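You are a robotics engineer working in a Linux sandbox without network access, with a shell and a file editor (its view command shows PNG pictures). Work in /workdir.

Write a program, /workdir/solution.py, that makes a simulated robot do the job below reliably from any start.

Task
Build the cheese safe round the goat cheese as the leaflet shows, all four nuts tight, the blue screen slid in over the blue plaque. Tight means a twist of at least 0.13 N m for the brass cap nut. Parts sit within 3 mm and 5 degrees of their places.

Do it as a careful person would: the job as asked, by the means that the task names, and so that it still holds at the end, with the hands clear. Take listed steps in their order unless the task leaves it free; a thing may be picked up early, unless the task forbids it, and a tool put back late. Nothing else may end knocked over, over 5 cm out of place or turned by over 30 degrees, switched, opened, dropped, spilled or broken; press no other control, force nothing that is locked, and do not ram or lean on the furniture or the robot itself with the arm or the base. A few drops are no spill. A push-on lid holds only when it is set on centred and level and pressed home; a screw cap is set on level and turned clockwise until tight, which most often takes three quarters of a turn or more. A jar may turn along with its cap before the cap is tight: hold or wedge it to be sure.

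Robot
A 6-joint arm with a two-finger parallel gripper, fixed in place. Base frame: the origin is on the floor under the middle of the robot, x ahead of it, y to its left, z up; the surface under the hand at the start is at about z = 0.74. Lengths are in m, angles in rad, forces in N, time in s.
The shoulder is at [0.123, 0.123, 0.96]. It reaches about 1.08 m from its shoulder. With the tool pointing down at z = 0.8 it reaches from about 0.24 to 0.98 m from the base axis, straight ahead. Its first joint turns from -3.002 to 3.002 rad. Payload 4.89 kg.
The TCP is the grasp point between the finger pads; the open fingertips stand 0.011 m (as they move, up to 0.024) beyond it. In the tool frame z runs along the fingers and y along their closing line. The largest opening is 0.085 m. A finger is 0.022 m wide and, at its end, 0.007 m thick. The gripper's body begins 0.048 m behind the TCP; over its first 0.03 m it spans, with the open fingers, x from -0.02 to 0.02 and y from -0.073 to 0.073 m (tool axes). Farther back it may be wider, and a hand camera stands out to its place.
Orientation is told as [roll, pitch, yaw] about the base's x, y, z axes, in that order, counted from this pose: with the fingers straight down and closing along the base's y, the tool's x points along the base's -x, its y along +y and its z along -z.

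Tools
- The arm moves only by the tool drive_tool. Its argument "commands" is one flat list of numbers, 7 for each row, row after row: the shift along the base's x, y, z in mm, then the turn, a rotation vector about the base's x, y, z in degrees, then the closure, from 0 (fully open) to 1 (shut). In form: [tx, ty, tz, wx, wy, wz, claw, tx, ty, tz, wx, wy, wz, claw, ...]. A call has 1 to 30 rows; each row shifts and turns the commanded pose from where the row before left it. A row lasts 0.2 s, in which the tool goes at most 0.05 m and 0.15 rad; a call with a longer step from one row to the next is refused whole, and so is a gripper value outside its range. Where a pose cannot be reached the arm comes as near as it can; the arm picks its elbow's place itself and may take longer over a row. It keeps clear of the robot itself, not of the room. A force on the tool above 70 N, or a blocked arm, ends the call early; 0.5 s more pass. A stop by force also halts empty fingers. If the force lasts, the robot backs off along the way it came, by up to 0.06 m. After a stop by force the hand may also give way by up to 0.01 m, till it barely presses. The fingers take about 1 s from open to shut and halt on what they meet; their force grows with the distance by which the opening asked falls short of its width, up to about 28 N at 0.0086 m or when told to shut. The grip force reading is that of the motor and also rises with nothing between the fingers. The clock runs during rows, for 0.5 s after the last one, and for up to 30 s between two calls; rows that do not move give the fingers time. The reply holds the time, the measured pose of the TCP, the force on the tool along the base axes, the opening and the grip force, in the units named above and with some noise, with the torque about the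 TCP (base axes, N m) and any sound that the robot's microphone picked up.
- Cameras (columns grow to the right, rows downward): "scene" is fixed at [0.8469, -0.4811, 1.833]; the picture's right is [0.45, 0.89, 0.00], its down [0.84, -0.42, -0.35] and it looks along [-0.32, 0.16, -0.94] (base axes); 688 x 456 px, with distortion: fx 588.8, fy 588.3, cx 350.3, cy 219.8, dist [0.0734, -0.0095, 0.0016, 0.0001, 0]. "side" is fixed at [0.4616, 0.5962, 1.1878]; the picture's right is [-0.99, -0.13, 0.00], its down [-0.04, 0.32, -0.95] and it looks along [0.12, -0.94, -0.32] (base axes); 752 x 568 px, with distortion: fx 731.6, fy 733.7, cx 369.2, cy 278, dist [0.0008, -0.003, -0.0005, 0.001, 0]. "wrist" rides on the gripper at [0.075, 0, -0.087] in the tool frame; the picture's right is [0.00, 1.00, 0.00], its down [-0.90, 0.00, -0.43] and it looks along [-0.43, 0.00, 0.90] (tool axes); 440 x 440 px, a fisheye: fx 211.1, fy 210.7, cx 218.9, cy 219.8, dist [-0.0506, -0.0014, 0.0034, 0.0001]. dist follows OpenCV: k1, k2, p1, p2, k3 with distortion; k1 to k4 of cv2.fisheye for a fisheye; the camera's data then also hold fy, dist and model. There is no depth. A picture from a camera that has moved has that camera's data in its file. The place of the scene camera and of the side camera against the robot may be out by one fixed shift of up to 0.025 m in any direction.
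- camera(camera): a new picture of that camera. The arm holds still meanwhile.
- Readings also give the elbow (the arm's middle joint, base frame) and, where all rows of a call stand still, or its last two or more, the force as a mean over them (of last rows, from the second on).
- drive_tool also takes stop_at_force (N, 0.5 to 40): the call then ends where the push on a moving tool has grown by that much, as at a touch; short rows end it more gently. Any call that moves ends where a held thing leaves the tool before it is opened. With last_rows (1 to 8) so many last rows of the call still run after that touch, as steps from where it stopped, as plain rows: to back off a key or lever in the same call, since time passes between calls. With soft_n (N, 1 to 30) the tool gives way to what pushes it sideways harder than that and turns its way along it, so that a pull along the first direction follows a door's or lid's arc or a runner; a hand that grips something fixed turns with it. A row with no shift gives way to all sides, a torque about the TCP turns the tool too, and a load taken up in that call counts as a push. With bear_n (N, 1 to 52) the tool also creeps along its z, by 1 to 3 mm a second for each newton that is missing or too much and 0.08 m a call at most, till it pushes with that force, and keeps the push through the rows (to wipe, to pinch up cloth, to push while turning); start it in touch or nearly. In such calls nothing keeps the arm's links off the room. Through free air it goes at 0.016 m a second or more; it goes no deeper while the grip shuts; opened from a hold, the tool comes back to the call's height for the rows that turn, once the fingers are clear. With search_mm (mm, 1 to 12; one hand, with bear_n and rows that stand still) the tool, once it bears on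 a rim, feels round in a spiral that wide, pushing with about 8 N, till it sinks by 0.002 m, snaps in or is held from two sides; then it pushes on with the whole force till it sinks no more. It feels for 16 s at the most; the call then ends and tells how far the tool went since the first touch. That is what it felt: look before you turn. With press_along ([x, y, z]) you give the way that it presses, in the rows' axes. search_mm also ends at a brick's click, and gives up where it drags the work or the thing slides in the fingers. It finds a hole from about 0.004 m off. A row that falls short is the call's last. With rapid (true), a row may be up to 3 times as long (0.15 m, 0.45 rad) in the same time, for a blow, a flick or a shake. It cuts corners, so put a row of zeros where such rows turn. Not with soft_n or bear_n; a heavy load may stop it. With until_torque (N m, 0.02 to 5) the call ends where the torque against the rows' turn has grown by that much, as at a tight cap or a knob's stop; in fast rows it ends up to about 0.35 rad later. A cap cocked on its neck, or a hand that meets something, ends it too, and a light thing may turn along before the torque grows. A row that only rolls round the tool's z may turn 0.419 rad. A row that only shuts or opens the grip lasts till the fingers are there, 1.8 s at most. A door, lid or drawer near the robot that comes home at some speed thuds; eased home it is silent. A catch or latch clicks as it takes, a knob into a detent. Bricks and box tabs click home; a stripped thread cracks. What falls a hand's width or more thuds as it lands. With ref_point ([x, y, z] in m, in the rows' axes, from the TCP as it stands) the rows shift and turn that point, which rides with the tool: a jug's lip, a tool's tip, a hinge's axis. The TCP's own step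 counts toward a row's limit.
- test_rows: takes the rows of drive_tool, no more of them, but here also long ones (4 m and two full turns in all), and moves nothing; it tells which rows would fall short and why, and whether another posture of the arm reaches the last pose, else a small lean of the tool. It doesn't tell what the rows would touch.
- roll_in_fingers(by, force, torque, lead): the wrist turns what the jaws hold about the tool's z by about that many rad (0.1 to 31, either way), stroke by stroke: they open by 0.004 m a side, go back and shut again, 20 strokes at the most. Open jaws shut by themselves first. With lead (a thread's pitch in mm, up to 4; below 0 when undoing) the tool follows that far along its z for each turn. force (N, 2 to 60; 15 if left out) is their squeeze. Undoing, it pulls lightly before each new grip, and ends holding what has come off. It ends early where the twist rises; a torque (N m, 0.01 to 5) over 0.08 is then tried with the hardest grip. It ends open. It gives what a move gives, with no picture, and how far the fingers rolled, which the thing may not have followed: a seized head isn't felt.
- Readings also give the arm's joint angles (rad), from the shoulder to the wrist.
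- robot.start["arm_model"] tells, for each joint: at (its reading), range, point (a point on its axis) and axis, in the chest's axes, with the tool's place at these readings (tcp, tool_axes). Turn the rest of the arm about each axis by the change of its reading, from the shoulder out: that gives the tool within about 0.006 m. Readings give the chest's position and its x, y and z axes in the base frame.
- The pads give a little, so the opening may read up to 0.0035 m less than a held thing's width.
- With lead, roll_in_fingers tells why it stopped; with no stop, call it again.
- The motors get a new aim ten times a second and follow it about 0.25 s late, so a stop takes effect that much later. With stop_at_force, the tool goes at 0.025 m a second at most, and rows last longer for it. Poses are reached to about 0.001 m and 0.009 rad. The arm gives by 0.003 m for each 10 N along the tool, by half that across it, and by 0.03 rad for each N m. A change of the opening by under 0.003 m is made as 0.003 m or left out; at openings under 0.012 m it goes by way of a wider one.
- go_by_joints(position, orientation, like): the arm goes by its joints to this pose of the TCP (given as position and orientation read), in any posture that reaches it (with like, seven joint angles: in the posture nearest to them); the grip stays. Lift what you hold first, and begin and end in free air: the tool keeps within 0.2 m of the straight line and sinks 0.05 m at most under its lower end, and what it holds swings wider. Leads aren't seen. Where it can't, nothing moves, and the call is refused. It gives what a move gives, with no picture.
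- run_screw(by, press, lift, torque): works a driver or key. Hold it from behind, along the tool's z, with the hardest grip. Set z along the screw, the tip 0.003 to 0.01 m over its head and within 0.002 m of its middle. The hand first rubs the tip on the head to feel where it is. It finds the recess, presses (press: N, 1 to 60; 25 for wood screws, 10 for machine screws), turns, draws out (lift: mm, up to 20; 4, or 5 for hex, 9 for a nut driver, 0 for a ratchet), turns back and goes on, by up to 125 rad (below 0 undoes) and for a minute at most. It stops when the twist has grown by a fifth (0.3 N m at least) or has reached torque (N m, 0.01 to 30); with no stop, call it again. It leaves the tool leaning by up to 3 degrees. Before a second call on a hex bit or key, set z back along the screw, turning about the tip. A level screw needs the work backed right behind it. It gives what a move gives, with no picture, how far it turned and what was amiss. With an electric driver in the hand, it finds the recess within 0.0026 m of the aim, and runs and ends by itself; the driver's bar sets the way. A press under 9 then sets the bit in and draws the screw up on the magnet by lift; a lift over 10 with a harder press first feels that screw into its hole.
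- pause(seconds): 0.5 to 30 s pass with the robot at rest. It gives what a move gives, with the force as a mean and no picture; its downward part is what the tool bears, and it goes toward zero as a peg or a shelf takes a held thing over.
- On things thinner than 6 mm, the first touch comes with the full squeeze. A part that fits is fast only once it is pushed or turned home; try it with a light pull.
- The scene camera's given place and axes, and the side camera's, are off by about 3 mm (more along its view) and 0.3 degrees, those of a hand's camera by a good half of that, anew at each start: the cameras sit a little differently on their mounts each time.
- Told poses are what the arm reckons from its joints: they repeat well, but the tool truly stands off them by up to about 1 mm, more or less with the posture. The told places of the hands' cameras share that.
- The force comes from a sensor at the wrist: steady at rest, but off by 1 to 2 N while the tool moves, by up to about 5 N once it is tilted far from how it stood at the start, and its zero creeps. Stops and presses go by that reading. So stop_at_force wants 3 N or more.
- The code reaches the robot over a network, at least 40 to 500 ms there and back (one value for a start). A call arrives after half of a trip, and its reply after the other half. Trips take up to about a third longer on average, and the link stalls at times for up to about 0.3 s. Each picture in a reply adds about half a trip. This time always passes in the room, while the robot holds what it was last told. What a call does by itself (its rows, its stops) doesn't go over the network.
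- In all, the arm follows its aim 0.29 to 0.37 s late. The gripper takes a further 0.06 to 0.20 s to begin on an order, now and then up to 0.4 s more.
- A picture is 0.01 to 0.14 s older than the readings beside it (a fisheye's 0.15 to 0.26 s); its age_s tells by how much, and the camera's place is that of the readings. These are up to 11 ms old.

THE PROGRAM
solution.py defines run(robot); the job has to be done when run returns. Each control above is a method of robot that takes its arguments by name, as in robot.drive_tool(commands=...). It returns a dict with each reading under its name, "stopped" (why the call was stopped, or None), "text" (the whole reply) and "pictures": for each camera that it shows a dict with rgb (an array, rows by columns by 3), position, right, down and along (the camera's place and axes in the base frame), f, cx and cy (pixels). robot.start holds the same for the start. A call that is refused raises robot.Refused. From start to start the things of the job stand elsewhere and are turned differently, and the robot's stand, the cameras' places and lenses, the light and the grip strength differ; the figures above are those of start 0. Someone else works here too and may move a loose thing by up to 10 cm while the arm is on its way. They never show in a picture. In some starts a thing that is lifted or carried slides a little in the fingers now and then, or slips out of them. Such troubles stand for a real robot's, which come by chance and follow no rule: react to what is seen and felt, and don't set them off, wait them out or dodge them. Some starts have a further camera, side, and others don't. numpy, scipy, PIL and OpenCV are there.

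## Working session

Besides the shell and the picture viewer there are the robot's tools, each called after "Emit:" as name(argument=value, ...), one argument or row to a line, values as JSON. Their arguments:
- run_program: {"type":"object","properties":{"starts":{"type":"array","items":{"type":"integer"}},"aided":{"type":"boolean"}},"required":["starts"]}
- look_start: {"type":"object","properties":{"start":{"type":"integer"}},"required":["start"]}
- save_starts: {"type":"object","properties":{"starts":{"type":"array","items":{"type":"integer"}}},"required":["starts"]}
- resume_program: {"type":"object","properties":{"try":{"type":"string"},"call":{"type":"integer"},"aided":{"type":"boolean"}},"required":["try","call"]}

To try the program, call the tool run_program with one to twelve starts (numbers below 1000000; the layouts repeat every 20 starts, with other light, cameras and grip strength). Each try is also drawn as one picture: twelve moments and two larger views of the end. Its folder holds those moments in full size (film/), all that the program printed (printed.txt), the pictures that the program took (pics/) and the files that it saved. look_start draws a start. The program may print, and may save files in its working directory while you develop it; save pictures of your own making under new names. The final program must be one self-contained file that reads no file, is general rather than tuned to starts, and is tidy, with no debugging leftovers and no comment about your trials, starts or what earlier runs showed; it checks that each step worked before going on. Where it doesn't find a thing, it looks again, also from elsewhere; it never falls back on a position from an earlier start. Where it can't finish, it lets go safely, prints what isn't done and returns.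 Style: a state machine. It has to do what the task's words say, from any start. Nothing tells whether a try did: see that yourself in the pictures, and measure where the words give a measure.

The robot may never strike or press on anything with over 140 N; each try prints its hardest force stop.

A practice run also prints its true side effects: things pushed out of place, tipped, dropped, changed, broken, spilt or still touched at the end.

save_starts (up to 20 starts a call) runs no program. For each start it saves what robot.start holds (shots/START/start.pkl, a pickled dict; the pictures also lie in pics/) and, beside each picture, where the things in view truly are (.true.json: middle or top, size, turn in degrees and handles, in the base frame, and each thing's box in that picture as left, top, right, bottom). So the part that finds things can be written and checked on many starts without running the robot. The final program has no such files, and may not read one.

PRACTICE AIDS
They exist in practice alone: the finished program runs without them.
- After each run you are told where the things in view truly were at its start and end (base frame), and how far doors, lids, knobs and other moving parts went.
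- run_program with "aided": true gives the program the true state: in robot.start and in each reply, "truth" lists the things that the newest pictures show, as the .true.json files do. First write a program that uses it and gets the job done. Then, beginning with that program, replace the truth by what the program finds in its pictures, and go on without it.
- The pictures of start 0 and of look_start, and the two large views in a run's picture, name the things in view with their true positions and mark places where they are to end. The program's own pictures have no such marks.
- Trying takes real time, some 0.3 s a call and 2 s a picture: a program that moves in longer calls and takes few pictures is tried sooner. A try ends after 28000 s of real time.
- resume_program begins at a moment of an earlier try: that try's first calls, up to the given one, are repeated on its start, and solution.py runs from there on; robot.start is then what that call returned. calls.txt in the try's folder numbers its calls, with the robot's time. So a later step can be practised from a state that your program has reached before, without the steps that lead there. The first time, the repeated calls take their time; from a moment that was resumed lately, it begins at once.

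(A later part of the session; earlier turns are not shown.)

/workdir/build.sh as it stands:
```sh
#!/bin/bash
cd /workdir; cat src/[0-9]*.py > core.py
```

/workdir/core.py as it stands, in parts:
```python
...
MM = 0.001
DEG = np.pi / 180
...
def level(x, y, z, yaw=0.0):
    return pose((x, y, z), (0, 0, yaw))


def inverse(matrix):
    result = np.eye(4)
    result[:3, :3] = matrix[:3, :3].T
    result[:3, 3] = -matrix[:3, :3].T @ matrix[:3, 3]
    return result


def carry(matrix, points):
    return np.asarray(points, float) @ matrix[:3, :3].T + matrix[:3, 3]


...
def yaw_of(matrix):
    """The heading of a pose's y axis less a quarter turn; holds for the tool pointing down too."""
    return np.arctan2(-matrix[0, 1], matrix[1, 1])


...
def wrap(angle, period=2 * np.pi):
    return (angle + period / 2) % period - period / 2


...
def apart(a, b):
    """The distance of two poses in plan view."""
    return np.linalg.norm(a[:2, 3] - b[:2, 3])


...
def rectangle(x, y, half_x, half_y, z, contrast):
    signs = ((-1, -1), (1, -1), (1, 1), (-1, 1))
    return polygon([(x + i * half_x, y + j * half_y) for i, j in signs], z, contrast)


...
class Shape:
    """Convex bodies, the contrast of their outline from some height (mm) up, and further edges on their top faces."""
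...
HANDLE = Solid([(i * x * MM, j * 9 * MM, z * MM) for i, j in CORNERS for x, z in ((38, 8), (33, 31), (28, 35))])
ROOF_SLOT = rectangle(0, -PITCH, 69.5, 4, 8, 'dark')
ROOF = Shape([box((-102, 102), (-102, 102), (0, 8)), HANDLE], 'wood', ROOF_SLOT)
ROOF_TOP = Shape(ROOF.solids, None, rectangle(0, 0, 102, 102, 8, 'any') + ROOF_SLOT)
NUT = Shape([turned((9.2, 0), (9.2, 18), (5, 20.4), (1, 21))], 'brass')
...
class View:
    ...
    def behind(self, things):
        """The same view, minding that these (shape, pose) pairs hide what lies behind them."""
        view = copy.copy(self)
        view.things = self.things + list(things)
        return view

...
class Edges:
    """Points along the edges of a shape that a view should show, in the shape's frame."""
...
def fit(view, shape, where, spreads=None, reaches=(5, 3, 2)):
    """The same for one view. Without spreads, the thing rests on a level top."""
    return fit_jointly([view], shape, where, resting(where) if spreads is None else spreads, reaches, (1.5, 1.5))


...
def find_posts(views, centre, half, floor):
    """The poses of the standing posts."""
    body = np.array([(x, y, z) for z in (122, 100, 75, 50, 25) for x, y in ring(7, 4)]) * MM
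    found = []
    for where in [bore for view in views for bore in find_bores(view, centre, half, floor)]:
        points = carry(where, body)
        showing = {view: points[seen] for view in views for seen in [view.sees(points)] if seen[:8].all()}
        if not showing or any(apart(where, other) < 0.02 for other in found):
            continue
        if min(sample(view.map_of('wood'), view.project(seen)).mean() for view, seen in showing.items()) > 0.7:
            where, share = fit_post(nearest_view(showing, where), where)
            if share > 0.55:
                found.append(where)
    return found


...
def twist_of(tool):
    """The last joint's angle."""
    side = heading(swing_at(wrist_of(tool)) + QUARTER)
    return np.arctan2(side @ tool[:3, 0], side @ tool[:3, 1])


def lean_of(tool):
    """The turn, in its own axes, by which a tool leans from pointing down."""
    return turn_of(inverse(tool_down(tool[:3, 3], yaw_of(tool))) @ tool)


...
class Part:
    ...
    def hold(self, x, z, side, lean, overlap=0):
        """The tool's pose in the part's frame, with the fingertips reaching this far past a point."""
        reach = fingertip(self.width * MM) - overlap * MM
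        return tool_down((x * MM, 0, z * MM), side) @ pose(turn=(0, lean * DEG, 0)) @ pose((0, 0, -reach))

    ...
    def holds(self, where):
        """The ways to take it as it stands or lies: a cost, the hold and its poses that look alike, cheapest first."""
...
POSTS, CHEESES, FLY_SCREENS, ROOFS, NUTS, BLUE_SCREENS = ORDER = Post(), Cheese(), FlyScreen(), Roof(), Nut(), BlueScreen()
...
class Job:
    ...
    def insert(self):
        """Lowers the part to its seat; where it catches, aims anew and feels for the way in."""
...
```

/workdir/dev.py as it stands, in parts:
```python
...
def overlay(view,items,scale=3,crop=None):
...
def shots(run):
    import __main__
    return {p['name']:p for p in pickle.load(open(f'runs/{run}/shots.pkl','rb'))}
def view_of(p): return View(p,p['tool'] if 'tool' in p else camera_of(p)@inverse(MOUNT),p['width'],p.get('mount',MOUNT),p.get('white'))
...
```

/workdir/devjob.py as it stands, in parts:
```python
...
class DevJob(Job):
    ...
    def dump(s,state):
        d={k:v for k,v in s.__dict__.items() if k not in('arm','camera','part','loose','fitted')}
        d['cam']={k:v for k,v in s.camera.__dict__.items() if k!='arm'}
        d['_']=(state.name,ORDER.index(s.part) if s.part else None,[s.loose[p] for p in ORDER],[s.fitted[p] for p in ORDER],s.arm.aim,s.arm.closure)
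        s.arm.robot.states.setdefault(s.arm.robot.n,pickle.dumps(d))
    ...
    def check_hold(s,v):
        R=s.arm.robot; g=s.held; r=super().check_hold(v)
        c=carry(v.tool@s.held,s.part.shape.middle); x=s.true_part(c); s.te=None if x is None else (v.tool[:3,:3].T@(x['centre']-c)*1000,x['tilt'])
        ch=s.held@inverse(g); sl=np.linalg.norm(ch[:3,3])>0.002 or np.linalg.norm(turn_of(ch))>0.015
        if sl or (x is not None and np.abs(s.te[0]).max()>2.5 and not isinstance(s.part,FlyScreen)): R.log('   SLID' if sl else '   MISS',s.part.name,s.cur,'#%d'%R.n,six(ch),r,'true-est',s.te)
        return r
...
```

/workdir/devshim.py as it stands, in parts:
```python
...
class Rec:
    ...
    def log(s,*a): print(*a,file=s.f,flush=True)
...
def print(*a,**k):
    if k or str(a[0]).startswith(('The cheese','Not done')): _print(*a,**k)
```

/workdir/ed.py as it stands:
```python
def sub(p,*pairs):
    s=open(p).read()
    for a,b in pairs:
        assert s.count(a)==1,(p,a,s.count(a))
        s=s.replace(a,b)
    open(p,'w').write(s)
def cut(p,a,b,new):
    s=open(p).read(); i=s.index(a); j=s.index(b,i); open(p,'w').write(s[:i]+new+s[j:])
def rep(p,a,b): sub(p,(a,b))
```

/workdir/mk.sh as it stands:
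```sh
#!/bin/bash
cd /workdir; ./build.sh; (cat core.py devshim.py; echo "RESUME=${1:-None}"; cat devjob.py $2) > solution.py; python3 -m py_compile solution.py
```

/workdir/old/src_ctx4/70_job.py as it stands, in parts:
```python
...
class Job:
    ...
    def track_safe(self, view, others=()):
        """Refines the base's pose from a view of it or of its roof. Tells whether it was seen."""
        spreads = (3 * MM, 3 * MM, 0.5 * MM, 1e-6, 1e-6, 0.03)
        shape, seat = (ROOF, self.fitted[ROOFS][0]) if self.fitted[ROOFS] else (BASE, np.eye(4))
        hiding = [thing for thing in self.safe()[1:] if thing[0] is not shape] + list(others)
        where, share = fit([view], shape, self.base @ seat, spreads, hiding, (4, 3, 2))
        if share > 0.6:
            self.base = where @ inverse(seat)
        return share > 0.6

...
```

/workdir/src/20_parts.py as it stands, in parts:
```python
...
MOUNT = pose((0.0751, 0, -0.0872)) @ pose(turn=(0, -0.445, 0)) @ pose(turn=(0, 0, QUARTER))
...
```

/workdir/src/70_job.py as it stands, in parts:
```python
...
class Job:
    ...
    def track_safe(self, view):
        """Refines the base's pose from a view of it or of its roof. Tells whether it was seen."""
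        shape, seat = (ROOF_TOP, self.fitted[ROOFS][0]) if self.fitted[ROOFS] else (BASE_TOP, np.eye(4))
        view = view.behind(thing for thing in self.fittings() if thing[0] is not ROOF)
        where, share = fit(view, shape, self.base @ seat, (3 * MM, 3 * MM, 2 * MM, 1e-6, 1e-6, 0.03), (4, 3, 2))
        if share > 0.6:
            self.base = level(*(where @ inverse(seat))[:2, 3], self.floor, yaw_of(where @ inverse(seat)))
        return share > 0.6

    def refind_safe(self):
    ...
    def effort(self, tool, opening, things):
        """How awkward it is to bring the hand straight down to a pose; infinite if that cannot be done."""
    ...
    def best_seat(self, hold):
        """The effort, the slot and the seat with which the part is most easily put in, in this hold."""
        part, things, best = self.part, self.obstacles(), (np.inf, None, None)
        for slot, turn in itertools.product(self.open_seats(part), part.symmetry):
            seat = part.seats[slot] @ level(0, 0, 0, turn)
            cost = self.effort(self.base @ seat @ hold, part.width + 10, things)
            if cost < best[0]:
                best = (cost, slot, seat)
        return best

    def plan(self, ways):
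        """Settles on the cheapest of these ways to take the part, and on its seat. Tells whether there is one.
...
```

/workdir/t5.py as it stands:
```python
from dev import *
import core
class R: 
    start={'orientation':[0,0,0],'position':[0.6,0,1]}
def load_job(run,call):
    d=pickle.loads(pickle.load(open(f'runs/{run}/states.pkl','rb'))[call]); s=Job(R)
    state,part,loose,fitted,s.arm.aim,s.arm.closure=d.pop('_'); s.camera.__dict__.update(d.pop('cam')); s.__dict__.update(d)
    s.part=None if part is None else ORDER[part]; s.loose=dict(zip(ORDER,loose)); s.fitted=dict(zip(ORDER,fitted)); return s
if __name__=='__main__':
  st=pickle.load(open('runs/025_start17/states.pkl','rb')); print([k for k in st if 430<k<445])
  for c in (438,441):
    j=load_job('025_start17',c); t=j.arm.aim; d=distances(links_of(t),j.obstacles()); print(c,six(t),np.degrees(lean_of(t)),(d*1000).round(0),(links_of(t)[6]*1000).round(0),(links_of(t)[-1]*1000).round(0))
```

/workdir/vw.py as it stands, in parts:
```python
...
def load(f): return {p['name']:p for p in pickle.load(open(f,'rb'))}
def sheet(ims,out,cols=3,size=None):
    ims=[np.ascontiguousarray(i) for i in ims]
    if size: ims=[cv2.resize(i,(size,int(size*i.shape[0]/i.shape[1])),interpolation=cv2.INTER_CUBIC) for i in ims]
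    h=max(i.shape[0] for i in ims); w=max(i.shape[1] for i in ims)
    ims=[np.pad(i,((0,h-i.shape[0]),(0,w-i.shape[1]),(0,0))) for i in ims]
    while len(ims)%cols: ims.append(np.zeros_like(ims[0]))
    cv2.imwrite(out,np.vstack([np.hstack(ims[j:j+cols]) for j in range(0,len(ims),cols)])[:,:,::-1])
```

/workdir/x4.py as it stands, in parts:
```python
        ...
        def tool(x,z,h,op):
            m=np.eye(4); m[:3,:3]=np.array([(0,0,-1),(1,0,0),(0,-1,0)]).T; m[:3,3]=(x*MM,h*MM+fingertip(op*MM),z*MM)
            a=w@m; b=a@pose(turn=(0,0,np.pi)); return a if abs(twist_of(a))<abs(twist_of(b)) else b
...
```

```bash
cd /workdir; awk '/^== CHOOSE:roof call 28/{f=1} f' runs/060_start519/log.txt | sed 's/true-est/te/; s/ \+/ /g' | cut -c1-170 | grep -vE "^== (CHOOSE|GRASP|LIFT)" | sed -n '1,400p' | awk '/#3[6-9][0-9]|#4[0-6][0-9]|^==|lower|track|RETRY/' | tail -125 | head -105; python3 - <<'E'
import sys; sys.path.insert(0,'/workdir')
from t5 import *
S=shots('060_start519'); last=None
for k,p in S.items():
    T={x['name']:x for x in p['read'].get('truth',[])}
    if int(k)>170 and 'cheese safe base' in T and 'dry goat cheese' in T:
        b=np.array(T['cheese safe base']['centre'][:2]); c=np.array(T['dry goat cheese']['centre'][:2]); cur=(tuple(b),tuple(np.round((c-b)*1000)))
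        if cur!=last: print(k,p['tag'],b*1000,(c-b)*1000)
        last=cur
E
```

```text
== RELEASE:nut call 369 t 1187
 #370 drive 3 z 916.8 F [1.3, 1.02, -0.55] w 28.4 0.1 
== FASTEN:nut call 370 t 1189
 #371 drive 2 z 916.7 F [1.1, 0.8, -0.8] w 28.4 0.0 
 #372 drive 2 z 916.6 F [1.0, 1.0, -0.2] w 28.4 0.0 
 #373 roll_ 24 15 0.2 0.8 z 916.0 F [0.84, 0.92, -0.49] w 28.4 0.1 fingers rolled: 18.5 | strokes: 7
 #374 roll_ 24 15 0.2 0.8 z 915.0 F [0.93, 0.61, -0.34] w 28.4 0.0 fingers rolled: 15.708 | strokes: 6
 #375 roll_ 24 15 0.2 0.8 z 914.9 F [1.13, 0.81, -0.41] w 28.4 0.0 fingers rolled: 3.543 | strokes: 4 | stopped: the twist at the wrist rose to the torque asked for
 #376 drive 3 z 914.9 F [1.09, 0.81, -0.36] w 28.4 0.1 
 #377 drive 7 z 955.1 F [1.1, 0.5, -1.1] w 28.4 0.1 
 #378 drive 9 z 998.0 F [0.5, 0.6, -0.4] w 28.4 0.1 
 track #379 0.89 [1.87 1.41 0. ] te [-0.48 0.08]
== LOCATE:nut call 379 t 1356
 #380 drive 9 z 963.0 F [1.2, 1.1, -0.3] w 28.4 0.1 
== APPROACH:nut call 381 t 1359
 #382 drive 20 z 799.7 F [1.2, 0.6, 0.1] w 36.4 0.0 
 #384 drive 7 6 z 765.8 F [1.2, 0.6, 0.0] w 36.4 0.0 
 #385 drive 3 z 765.8 F [1.07, 0.62, 0.0] w 18.4 36.6 
 #387 drive 7 z 801.0 F [0.8, 0.6, -1.0] w 18.4 36.8 
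== ALIGN:nut call 388 t 1375
 #389 drive 21 z 962.3 F [1.2, 0.5, -0.4] w 18.0 37.0 
 track #390 0.86 [-2.25 -0.01 0. ] te [ 1.53 -0.93]
 #391 drive 2 z 962.0 F [1.0, 0.5, -0.6] w 18.0 37.2 
 #392 drive 13 3.5 z 924.6 F [0.6, 0.4, -0.2] w 18.0 36.8 
 track #393 0.92 [-0.61 0.25 0. ] te [ 1.95 -1.43]
 #394 drive 2 z 924.5 F [1.1, 0.6, -0.4] w 18.0 36.8 
 #395 drive 2 z 924.4 F [1.3, 0.3, -0.6] w 18.0 36.5 
 #396 drive 2 z 924.9 F [1.0, 0.5, -0.5] w 18.0 36.4 
== INSERT:nut call 396 t 1391
 #397 drive 2 3.5 z 922.2 F [1.1, 0.2, 0.2] w 18.0 36.5 stopped in row 2: touch
 lower nut 10.6
 #398 drive 2 z 925.3 F [1.1, 0.9, -0.8] w 18.0 37.0 
 track #399 0.92 [-0.15 -0.09 0. ] te [ 2.12 -1.42]
 #400 drive 2 z 925.1 F [1.1, 0.6, -0.9] w 18.0 36.9 
 #401 drive 2 3.5 z 922.2 F [1.1, 0.3, 0.0] w 18.0 37.2 stopped in row 2: touch
 lower nut 10.6
 #402 drive 1 7 1.5 [0, 0, -1] z 920.3 F [-0.16, 1.36, 6.11] w 18.0 36.4 the tool went since the first touch: [0.0019, -0.001, -0.002]
 #404 drive 14 3.5 z 920.3 F [0.7, -2.9, -0.3] w 18.0 36.6 stopped in row 4: touch
 lower nut 8.7
 #405 drive 2 z 923.0 F [1.0, 0.1, -1.0] w 18.0 36.5 
 track #406 0.94 [-0.73 0.4 0. ] te [ 2.6 -1.1]
 #407 drive 2 z 923.1 F [1.2, 0.6, -1.0] w 18.0 37.2 
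 #408 drive 2 3.5 z 923.0 F [1.4, 0.3, -0.3] w 18.0 36.8 stopped in row 2: touch
 lower nut 11.4
 #409 drive 1 7 2 [0, 0, -1] z 919.6 F [1.88, 0.95, 5.97] w 18.0 37.2 the tool went since the first touch: [-0.0017, -0.0017, -0.0034] | stopped in row 1: it sank and bea
 #411 drive 14 3.5 z 919.6 F [0.9, 0.6, -0.1] w 18.0 37.4 stopped in row 3: touch
 lower nut 8.0
 #412 drive 2 z 923.1 F [1.2, 0.2, -1.1] w 18.0 36.6 
 track #413 0.94 [-2.92 -2.98 0. ] te [ 2.56 -1.81]
 #414 drive 2 z 922.5 F [1.4, 0.6, -0.1] w 18.0 37.2 
 #415 drive 2 z 923.5 F [1.0, 0.5, -0.9] w 18.0 36.4 
 #416 drive 2 3.5 z 922.5 F [1.0, 0.4, -0.3] w 18.0 36.9 stopped in row 2: touch
 lower nut 10.9
 #417 drive 1 7 2.5 [0, 0, -1] z 920.1 F [0.95, 0.88, 5.93] w 18.0 36.4 the tool went since the first touch: [-0.0003, -0.001, -0.0023] | stopped in row 1: it sank and be
 #419 drive 14 3.5 z 920.1 F [-0.8, -0.9, 0.1] w 18.0 36.5 stopped in row 3: touch
 lower nut 8.5
 #420 drive 2 z 923.0 F [1.1, 0.5, -0.9] w 18.0 36.6 
 track #421 0.92 [-2.3 -1.07 0. ] te [ 3.09 -1.94]
 #422 drive 2 z 923.3 F [1.2, 0.7, -0.1] w 18.0 36.8 
 #423 drive 2 3.5 z 923.3 F [1.3, 0.3, -0.3] w 18.0 37.0 stopped in row 2: touch
 lower nut 11.7
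 #424 drive 1 7 3 [0, 0, -1] z 919.9 F [1.61, 0.68, 6.07] w 18.0 37.0 the tool went since the first touch: [-0.0007, -0.0031, -0.0031] | stopped in row 1: it sank and bea
 #426 drive 14 3.5 z 919.8 F [-1.7, -1.0, -0.4] w 18.0 36.7 stopped in row 4: touch
 lower nut 8.2
 RETRY nut INSERT -> PARK #426 it does not go in
== PARK:nut call 426 t 1465
 #427 drive 15 z 803.0 F [1.1, 0.3, -0.6] w 18.0 36.6 
 #429 drive 6 z 785.5 F [1.0, 0.4, -0.6] w 18.0 36.9 
 #430 drive 18 4 z 769.5 F [0.9, 0.4, 0.0] w 18.0 36.9 stopped in row 14: touch
 #431 drive 3 z 769.5 F [1.01, 0.46, -0.22] w 36.4 0.1 
 #432 drive 7 z 809.7 F [1.0, 0.4, -0.7] w 36.4 0.0 
== LOCATE:nut call 432 t 1479
 #433 drive 9 z 963.0 F [0.7, 0.3, -0.5] w 36.4 0.0 
== APPROACH:nut call 434 t 1482
 #435 drive 14 z 799.2 F [0.8, 0.4, 0.0] w 36.0 0.1 
 #437 drive 7 6 z 765.9 F [1.0, 0.0, 0.0] w 36.0 0.1 
 #438 drive 3 z 766.1 F [1.21, 0.51, 0.0] w 18.7 37.4 
 #440 drive 7 z 801.1 F [0.8, 0.4, -1.3] w 18.7 37.0 
 MISS nut LIFT #441 (-0.0 0.0 0.0 | 0 0 0) True te (array([ 0.16, 0.17, -2.52]), 0)
== ALIGN:nut call 441 t 1496
 #442 drive 14 z 962.4 F [0.7, 0.4, -1.1] w 18.7 36.7 
 track #443 0.89 [-1.18 -1.82 0. ] te [ 1.99 -0.89]
 #444 drive 2 z 962.4 F [0.6, 0.4, -0.9] w 18.7 36.7 
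 #445 drive 13 3.5 z 925.1 F [1.4, 0.5, -0.5] w 18.7 36.9 
 MISS nut ALIGN #446 (-0.0 0.0 0.0 | 0 0 0) True te (array([ 1.23, 0.41, -2.51]), 1)
 track #446 0.94 [-0.65 -0.02 0. ] te [ 2.58 -1.17]
 #447 drive 2 z 925.0 F [1.1, 0.2, -0.6] w 18.7 36.7 
== INSERT:nut call 447 t 1507
 #448 drive 2 3.5 z 920.6 F [0.4, 0.2, -0.5] w 18.7 36.7 
 #449 drive 14 3.5 z 920.5 F [0.5, 0.5, -0.1] w 18.7 36.9 stopped in row 3: touch
 lower nut 8.3
 #450 drive 2 z 923.3 F [0.7, 0.5, -1.3] w 18.7 37.3 
 track #451 0.92 [-0.19 0.22 0. ] te [ 2.64 -1.45]
 #452 drive 2 3.5 z 920.5 F [0.9, 0.7, -0.5] w 18.7 37.0 
 #453 drive 14 3.5 z 920.5 F [1.1, 0.4, -0.4] w 18.7 37.2 stopped in row 4: touch
 lower nut 8.3
 #454 drive 1 7 1.5 [0, 0, -1] z 917.4 F [-0.39, -0.12, 5.96] w 18.4 36.9 the tool went since the first touch: [0.0012, -0.0013, -0.0032]
 #456 drive 11 3.5 z 917.5 F [1.3, 0.5, 0.9] w 18.4 36.5 stopped in row 4: touch
 lower nut 5.3
== RELEASE:nut call 456 t 1534
 #457 drive 3 z 917.5 F [1.08, 0.33, -0.32] w 28.4 0.0 
== FASTEN:nut call 457 t 1536
 #458 drive 2 z 916.4 F [1.1, 0.2, -0.2] w 28.4 0.0 
 #459 drive 2 z 917.2 F [0.7, 0.3, -0.9] w 28.4 0.0 
 #460 drive 2 z 917.2 F [0.7, 0.1, -0.5] w 28.4 0.0 
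174 ALIGN:cheese [ 524. -396.] [0. 1.]
202 VERIFY:fly screen [ 524. -396.] [-1.  1.]
264 VERIFY:fly screen [ 524. -396.] [0. 1.]
316 FASTEN:nut [ 522. -395.] [0. 1.]
368 INSERT:nut [ 522. -394.] [0. 1.]
379 FASTEN:nut [ 521. -393.] [1. 1.]
406 INSERT:nut [ 521. -392.] [1. 1.]
410 INSERT:nut [ 517. -393.] [1. 1.]
413 INSERT:nut [ 517. -394.] [1. 1.]
418 INSERT:nut [ 514. -394.] [2. 1.]
421 INSERT:nut [ 515. -394.] [2. 1.]
425 INSERT:nut [ 512. -394.] [3. 1.]
455 INSERT:nut [ 511. -393.] [3. 0.]
468 FASTEN:nut [ 511. -393.] [3. 1.]
```

```bash
cd /workdir; cat > t55.py <<'E'
from t5 import *
S=shots('060_start519'); ims=[]
print('floor',S['393']['floor'])
def setup(p):
    v=view_of(p); base=p['base']; F=[(part.shape,base@s) for part,d in zip(ORDER,p['fitted']) for s in d.values() if part is not ROOFS]
    if p['held'] is not None: F.append((NUT,v.tool@p['held']))
    return v.behind(F),base@p['fitted'][3][0]
if __name__=='__main__':
  for k,p in S.items():
    if p['part']=='nut' and p['tag'][:5] in('ALIGN','INSER','FASTE'):
        v,w=setup(p); x=[x for x in p['read']['truth'] if x['name']=='slotted roof board'][0]
        f,sh=fit(v,ROOF_TOP,w,(3*MM,3*MM,2*MM,1e-6,1e-6,0.03),(4,3,2))
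        print(k,p['tag'][:5],'%.2f'%sh,'true-fit',(np.array([*x['centre'][:2],x['foot_top_z'][0]])-f[:3,3])*1000,'dz %.1f'%((f-w)[2,3]*1000),'yaw %.1f %.1f'%(np.degrees(yaw_of(f)),x['yaw']),len(Edges(v,ROOF_TOP,f).points))
        if k in('303','399','446'): ims.append(overlay(v,[(ROOF_TOP,f)],2))
  sheet(ims,'v/a.png',3,640)
E
python3 t55.py
```

```text
floor 0.7380778643722816Traceback (most recent call last):
  File "/workdir/t55.py", line 10, in <module>
    if p['part']=='nut' and p['tag'][:5] in('ALIGN','INSER','FASTE'):
       ~^^^^^^^^
KeyError: 'part'
```

```bash
cd /workdir; sed -i "s/if p\['part'\]=='nut'/if p.get('part')=='nut'/" t55.py; python3 t55.py
```

```text
floor 0.7380778643722816
300 ALIGN 0.99 true-fit [0.11 0.23 0.89] dz 1.0 yaw -28.0 -28.0 309
303 ALIGN 0.98 true-fit [ 0.38 -0.15  0.48] dz 1.4 yaw -27.9 -28.0 225
316 FASTE 0.89 true-fit [-0.47  0.28  0.38] dz 1.5 yaw -27.3 -27.0 289
327 ALIGN 0.84 true-fit [-0.77  0.08  0.53] dz 1.4 yaw -27.2 -27.0 296
330 ALIGN 0.70 true-fit [-0.31  0.05 -0.35] dz 2.3 yaw -27.2 -27.0 240
342 FASTE 0.90 true-fit [-0.48 -0.11  0.46] dz 1.5 yaw -27.3 -27.0 286
353 ALIGN 0.91 true-fit [ 2.19 -0.69  0.96] dz 1.0 yaw -27.3 -27.0 126
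356 ALIGN 0.89 true-fit [ 2.57 -1.42  0.39] dz 1.5 yaw -27.3 -27.0 108
364 INSER 0.92 true-fit [ 2.43 -1.55  0.3 ] dz 1.6 yaw -27.2 -27.0 106
368 INSER 0.92 true-fit [ 3.35 -1.11  0.54] dz 1.4 yaw -26.7 -27.0 102
379 FASTE 0.89 true-fit [0.13 0.05 0.55] dz 1.4 yaw -26.9 -27.0 278
390 ALIGN 0.86 true-fit [ 2.14 -0.96  0.18] dz 1.7 yaw -27.0 -27.0 151
393 ALIGN 0.92 true-fit [ 2.56 -1.46 -0.59] dz 2.5 yaw -27.0 -27.0 144
399 INSER 0.92 true-fit [ 2.74 -1.45 -0.56] dz 2.5 yaw -27.0 -27.0 143
403 INSER 0.93 true-fit [ 2.39 -1.74 -0.06] dz 2.0 yaw -27.4 -27.0 142
406 INSER 0.94 true-fit [ 2.21 -1.13 -0.17] dz 2.1 yaw -27.5 -27.0 145
410 INSER 0.91 true-fit [-0.12  0.13 -0.03] dz 2.0 yaw -27.9 -28.0 141
413 INSER 0.94 true-fit [ 2.17 -0.84 -0.04] dz 2.0 yaw -27.8 -28.0 143
418 INSER 0.93 true-fit [ 2.81 -0.91 -0.22] dz 2.1 yaw -28.2 -28.0 143
421 INSER 0.92 true-fit [ 2.7  -0.96 -0.31] dz 2.2 yaw -28.2 -28.0 145
425 INSER 0.97 true-fit [ 2.29 -1.49 -0.22] dz 2.1 yaw -27.7 -28.0 144
443 ALIGN 0.89 true-fit [ 1.6  -0.91 -0.06] dz 2.0 yaw -27.7 -28.0 150
446 ALIGN 0.94 true-fit [ 2.19 -1.19 -0.22] dz 2.1 yaw -27.7 -28.0 143
451 INSER 0.92 true-fit [ 2.25 -1.48 -0.07] dz 2.0 yaw -27.7 -28.0 144
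455 INSER 0.93 true-fit [ 2.05 -0.82 -0.24] dz 2.2 yaw -28.2 -28.0 144
468 FASTE 0.88 true-fit [-0.17  0.46  0.72] dz 1.2 yaw -28.2 -28.0 287
```

View /workdir/v/a.png

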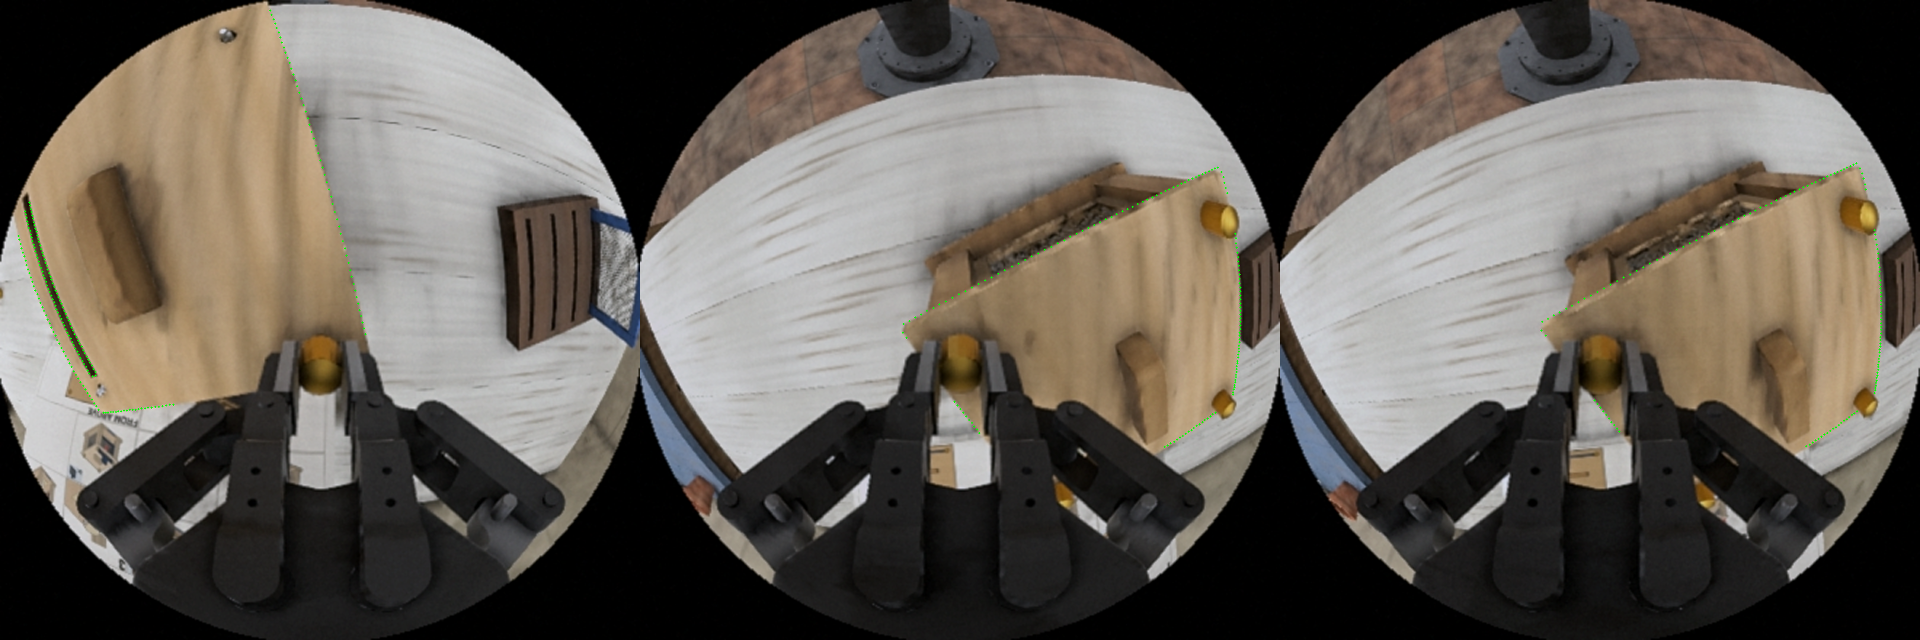

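```bash
cd /workdir; cat > t56.py <<'E'
from t5 import *
from t55 import setup
import glob,os
cases=[]
for r in sorted(glob.glob('runs/060*')+glob.glob('runs/044*')+glob.glob('runs/03[6-9]*')):
    if not os.path.exists(r+'/shots.pkl'): continue
    for k,p in shots(r[5:]).items():
        if p.get('part') in('nut','blue screen') and p['tag'][:5] in('ALIGN','INSER','FASTE','SLIDE','VERIF') and 'truth' in p['read'] and p['fitted'][3]:
            x=[x for x in p['read']['truth'] if x['name']=='slotted roof board']
            if x: p['run']=r[5:]; p['x']=x[0]; cases.append(p)
pickle.dump(cases,open('/tmp/roofs.pkl','wb')); print(len(cases))
E
python3 t56.py; cat > t57.py <<'E'
from t5 import *
cases=pickle.load(open('/tmp/roofs.pkl','rb'))
B=ROOF.solids[:1]
V={'top':ROOF_TOP,'outline':Shape(B,'any',ROOF_SLOT),'outl+handle':Shape(ROOF.solids,'any',ROOF_SLOT),'both':Shape(B,'any',ROOF_TOP.marks),'wood':Shape(B,'wood',ROOF_SLOT)}
E={k:[] for k in V}; out=[]
for p in cases:
    v=view_of(p); base=p['base']; F=[(part.shape,base@s) for part,d in zip(ORDER,p['fitted']) for s in d.values() if part is not ROOFS]
    part=NUTS if p['part']=='nut' else BLUE_SCREENS
    if p['held'] is not None: F.append((part.shape,v.tool@p['held']))
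    elif p['seat'] is not None: F.append((part.shape,base@p['seat']))
    w=base@p['fitted'][3][0]; v=v.behind(F); x=p['x']
    out.append(np.abs(carry(inverse(w),v.eye)[:2]).max()>0.102)
    for k,shape in V.items():
        vv=v.behind([(Shape([HANDLE]),w)]) if len(shape.solids)==1 else v
        f,sh=fit(vv,shape,w,(3*MM,3*MM,2*MM,1e-6,1e-6,0.03),(4,3,2))
        E[k].append([*(np.array(x['centre'][:2])-f[:2,3])*1000,sh,np.degrees(wrap(yaw_of(f)-x['yaw']*DEG))])
out=np.array(out); runs=np.array([p['run'] for p in cases])
for k in V:
    e=np.array(E[k]); d=np.linalg.norm(e[:,:2],axis=1)
    for name,m in (('in',~out),('out',out)): print('%-12s %-4s n %d rms %.2f p95 %.2f max %.2f  share min %.2f mean %.2f <.6: %d yaw rms %.2f'%(k,name,m.sum(),np.sqrt(np.mean(d[m]**2)),np.percentile(d[m],95),d[m].max(),e[m,2].min(),e[m,2].mean(),(e[m,2]<0.6).sum(),np.sqrt(np.mean(e[m,3]**2))))
pickle.dump((E,out),open('/tmp/roofE.pkl','wb'))
E
python3 t57.py
```

```text
floor 0.7380778643722816
396
top          in   n 260 rms 0.73 p95 1.35 max 1.89  share min 0.70 mean 0.92 <.6: 0 yaw rms 0.29
top          out  n 136 rms 1.79 p95 3.10 max 4.59  share min 0.62 mean 0.89 <.6: 0 yaw rms 0.35
outline      in   n 260 rms 0.73 p95 1.35 max 1.89  share min 0.70 mean 0.92 <.6: 0 yaw rms 0.29
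outline      out  n 136 rms 1.01 p95 1.92 max 4.88  share min 0.61 mean 0.89 <.6: 0 yaw rms 0.34
outl+handle  in   n 260 rms 0.73 p95 1.35 max 1.89  share min 0.70 mean 0.92 <.6: 0 yaw rms 0.29
outl+handle  out  n 136 rms 1.01 p95 1.92 max 4.88  share min 0.61 mean 0.89 <.6: 0 yaw rms 0.34
both         in   n 260 rms 0.72 p95 1.31 max 1.75  share min 0.78 mean 0.95 <.6: 0 yaw rms 0.29
both         out  n 136 rms 1.49 p95 3.11 max 4.54  share min 0.68 mean 0.88 <.6: 0 yaw rms 0.31
wood         in   n 260 rms 0.72 p95 1.41 max 1.85  share min 0.69 mean 0.92 <.6: 0 yaw rms 0.29
wood         out  n 136 rms 0.86 p95 1.44 max 1.74  share min 0.59 mean 0.78 <.6: 3 yaw rms 0.32
```

```bash
cd /workdir; grep -l "safe has moved" runs/*/log.txt; cat > t58.py <<'E'
from t5 import *
cases=pickle.load(open('/tmp/roofs.pkl','rb')); E,out=pickle.load(open('/tmp/roofE.pkl','rb'))
e=np.array(E['wood']); runs=np.array([p['run'] for p in cases]); tag=np.array([p['part'][0]+p['tag'][:5] for p in cases])
r=np.array([np.linalg.norm(carry(inverse(p['base']),view_of(p).eye)[:2]) for p in cases])
d=e[:,:2].copy()
for run in set(runs): d[runs==run]-=np.median(d[runs==run],axis=0)
d=np.linalg.norm(d,axis=1)
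near=(tag=='nALIGN')|(tag=='nINSER')
for lo,hi in ((0,.06),(.06,.09),(.09,.12),(.12,.15),(.15,.3)):
    m=near&(r>=lo)&(r<hi); print(lo,hi,m.sum(),'rms %.2f max %.2f share min %.2f'%(np.sqrt(np.mean(d[m]**2)),d[m].max(),e[m,2].min()))
for t in sorted(set(tag)):
    m=tag==t; print(t,m.sum(),out[m].sum(),'rms %.2f max %.2f share min %.2f'%(np.sqrt(np.mean(d[m]**2)),d[m].max(),e[m,2].min()))
# how often did nuts need feeling, by camera place
import re,collections
C=collections.defaultdict(list)
for run in sorted(set(runs)):
    L=open(f'runs/{run}/log.txt').read()
    for m in re.finditer(r'== INSERT:nut call (\d+).*?(?=^==)',L,re.S|re.M):
        n=int(m.group(1)); k=[i for i,p in enumerate(cases) if p['run']==run and int(p['name'])<=n and p['part']=='nut']
        if k: C[bool(out[k[-1]])].append(m.group(0).count('since the first touch'))
for k,v in C.items(): print('outside' if k else 'inside',len(v),collections.Counter(v))
E
python3 t58.py
```

```text
runs/019_start0/log.txt
runs/019_start3/log.txt
runs/027_start102/log.txt
0 0.06 25 rms 0.65 max 1.31 share min 0.69
0.06 0.09 54 rms 0.51 max 0.92 share min 0.73
0.09 0.12 18 rms 0.71 max 1.66 share min 0.75
0.12 0.15 25 rms 0.57 max 1.08 share min 0.73
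0.15 0.3 111 rms 0.70 max 1.68 share min 0.59
bALIGN 42 0 rms 0.49 max 1.18 share min 0.91
bSLIDE 5 0 rms 0.60 max 0.88 share min 0.97
bVERIF 21 0 rms 0.45 max 0.94 share min 0.89
nALIGN 192 98 rms 0.66 max 1.68 share min 0.60
nFASTE 95 0 rms 0.49 max 1.28 share min 0.80
nINSER 41 38 rms 0.56 max 1.39 share min 0.59
outside 49 Counter({0: 38, 1: 9, 4: 2})
inside 47 Counter({0: 47})
```

```bash
cd /workdir; grep -n "ROOF_TOP\|ROOF\b" src/*.py | cut -c1-170
```

```text
src/20_parts.py:34:ROOF = Shape([box((-102, 102), (-102, 102), (0, 8)), HANDLE], 'wood', ROOF_SLOT)
src/20_parts.py:35:ROOF_TOP = Shape(ROOF.solids, None, rectangle(0, 0, 102, 102, 8, 'any') + ROOF_SLOT)
src/40_detect.py:93:        where, _ = fit(view, Shape(ROOF.solids[:1], 'wood'), where, reaches=(8, 5, 3, 2))
src/40_detect.py:97:        where, share = fit(view, ROOF, sides[np.argmin(marks)], reaches=(3, 2))
src/60_kinds.py:187:    name, shape = 'roof', ROOF
src/60_kinds.py:188:    seen_held = Shape(ROOF.solids[:1], 'any', ROOF_SLOT + [edge for i, j in CORNERS for edge in circle(i * PITCH, j * PITCH, 3.5, 8, 'dark')])
src/70_job.py:93:        tall = [thing for thing in self.kit() if thing[0] not in (NUT, CHEESE, ROOF) or self.on_safe(thing[1])]
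src/70_job.py:122:        shape, seat = (ROOF_TOP, self.fitted[ROOFS][0]) if self.fitted[ROOFS] else (BASE_TOP, np.eye(4))
src/70_job.py:123:        view = view.behind(thing for thing in self.fittings() if thing[0] is not ROOF)
```

```bash
cd /workdir; cat > e8.py <<'E'
from ed import *
sub('src/20_parts.py',("ROOF_TOP = Shape(ROOF.solids, None, rectangle(0, 0, 102, 102, 8, 'any') + ROOF_SLOT)\n",""))
sub('src/70_job.py',
("(ROOF_TOP, self.fitted","(ROOF, self.fitted"),
("""        if share > 0.6:
            self.base = level(*(where @ inverse(seat))[:2, 3], self.floor, yaw_of(where @ inverse(seat)))
        return share > 0.6
""","""        if share > 0.55:
            self.base = level(*(where @ inverse(seat))[:2, 3], self.floor, yaw_of(where @ inverse(seat)))
        return share > 0.55
"""),
("""most easily put in, in this hold.\"\"\"""","""most easily put in, in this hold.

        A nut is aimed best with the camera over the roof.
        \"\"\""""),
("""            cost = self.effort(self.base @ seat @ hold, part.width + 10, things)
""","""            tool = self.base @ seat @ hold
            cost = self.effort(tool, part.width + 10, things) + 20 * (part is NUTS) * max(apart(tool @ MOUNT, self.base) - 0.09, 0)
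"""))
E
python3 e8.py; ./build.sh; python3 - <<'E'
import sys; sys.path.insert(0,'/workdir')
from t5 import *
import re
for run in ('060_start519','060_start516','060_start503','060_start500','060_start518'):
    for n in re.findall(r'== APPROACH:nut call (\d+)',open(f'/workdir/runs/{run}/log.txt').read()):
        j=load_job(run,int(n)); t=time.time(); ok=j.plan(NUTS.holds(j.where))
        if j.seat is None: print(run,n,ok,'no seat'); continue
        tool=j.base@j.seat@j.hold
        print(run,n,j.slot,'cam r %.3f twist pick %.1f put %.1f lean %.0f x %.0f  %.1fs'%(apart(tool@MOUNT,j.base),twist_of(j.where@j.hold),twist_of(tool),np.degrees(lean_of(j.hold)[1]),j.hold[0,3]*1000,time.time()-t))
E
grep -n "== CHOOSE:nut\|== LOCATE:nut" runs/060_start519/log.txt
```

```text
060_start519 287 1 cam r 0.045 twist pick 0.1 put 0.0 lean 0 x -0  2.5s
060_start519 291 1 cam r 0.045 twist pick 0.0 put 0.0 lean 0 x -0  2.4s
060_start519 318 1 cam r 0.045 twist pick 0.0 put 0.0 lean 0 x -0  2.1s
060_start519 344 0 cam r 0.080 twist pick 0.1 put 0.9 lean 0 x -0  1.9s
060_start519 381 0 cam r 0.080 twist pick -1.4 put 0.9 lean 0 x -0  2.5s
060_start519 434 0 cam r 0.080 twist pick -0.0 put 0.9 lean 0 x -0  1.1s
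060_start516 293 2 cam r 0.058 twist pick 2.9 put 0.0 lean -24 x -7  2.8s
060_start516 323 3 cam r 0.080 twist pick 2.2 put 0.0 lean 0 x -0  4.3s
060_start516 347 1 cam r 0.080 twist pick -2.6 put 1.2 lean 0 x -0  4.7s
060_start516 373 1 cam r 0.080 twist pick 0.0 put 1.2 lean 0 x -0  2.4s
060_start503 281 3 cam r 0.080 twist pick -0.1 put -0.1 lean 0 x -0  2.8s
060_start503 307 2 cam r 0.057 twist pick 2.3 put -0.1 lean -12 x -4  5.1s
060_start503 336 3 cam r 0.080 twist pick 0.0 put -0.1 lean 0 x -0  1.6s
060_start503 361 2 cam r 0.061 twist pick -0.1 put -0.1 lean 0 x -0  1.0s
060_start500 302 2 cam r 0.061 twist pick -0.4 put -0.0 lean 0 x -0  3.0s
060_start500 326 3 cam r 0.080 twist pick -0.0 put -0.1 lean 0 x -0  2.1s
060_start500 350 1 cam r 0.080 twist pick 0.1 put 1.2 lean 0 x -0  3.1s
060_start500 363 1 cam r 0.080 twist pick 0.1 put 1.2 lean 0 x -0  3.1s
060_start500 389 1 cam r 0.080 twist pick 0.0 put 1.2 lean 0 x -0  2.2s
060_start518 285 3 cam r 0.080 twist pick -0.1 put -0.1 lean 0 x -0  2.7s
060_start518 300 3 cam r 0.080 twist pick 0.0 put -0.1 lean 0 x -0  2.8s
060_start518 325 3 cam r 0.086 twist pick 1.5 put -0.1 lean -24 x -7  3.0s
060_start518 352 2 cam r 0.061 twist pick -0.0 put -0.1 lean 0 x -0  1.4s
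060_start518 378 2 cam r 0.061 twist pick 0.6 put -0.1 lean 0 x -0  1.2s
360:== LOCATE:nut call 285 t 702
365:== LOCATE:nut call 289 t 714
398:== CHOOSE:nut call 316 t 921
399:== LOCATE:nut call 316 t 921
430:== CHOOSE:nut call 342 t 1123
431:== LOCATE:nut call 342 t 1123
475:== CHOOSE:nut call 379 t 1356
476:== LOCATE:nut call 379 t 1356
537:== LOCATE:nut call 432 t 1479
581:== CHOOSE:nut call 468 t 1707
```

```bash
cd /workdir; ./mk.sh None; cp core.py old/core_061.py
```

```text
(no output)
```

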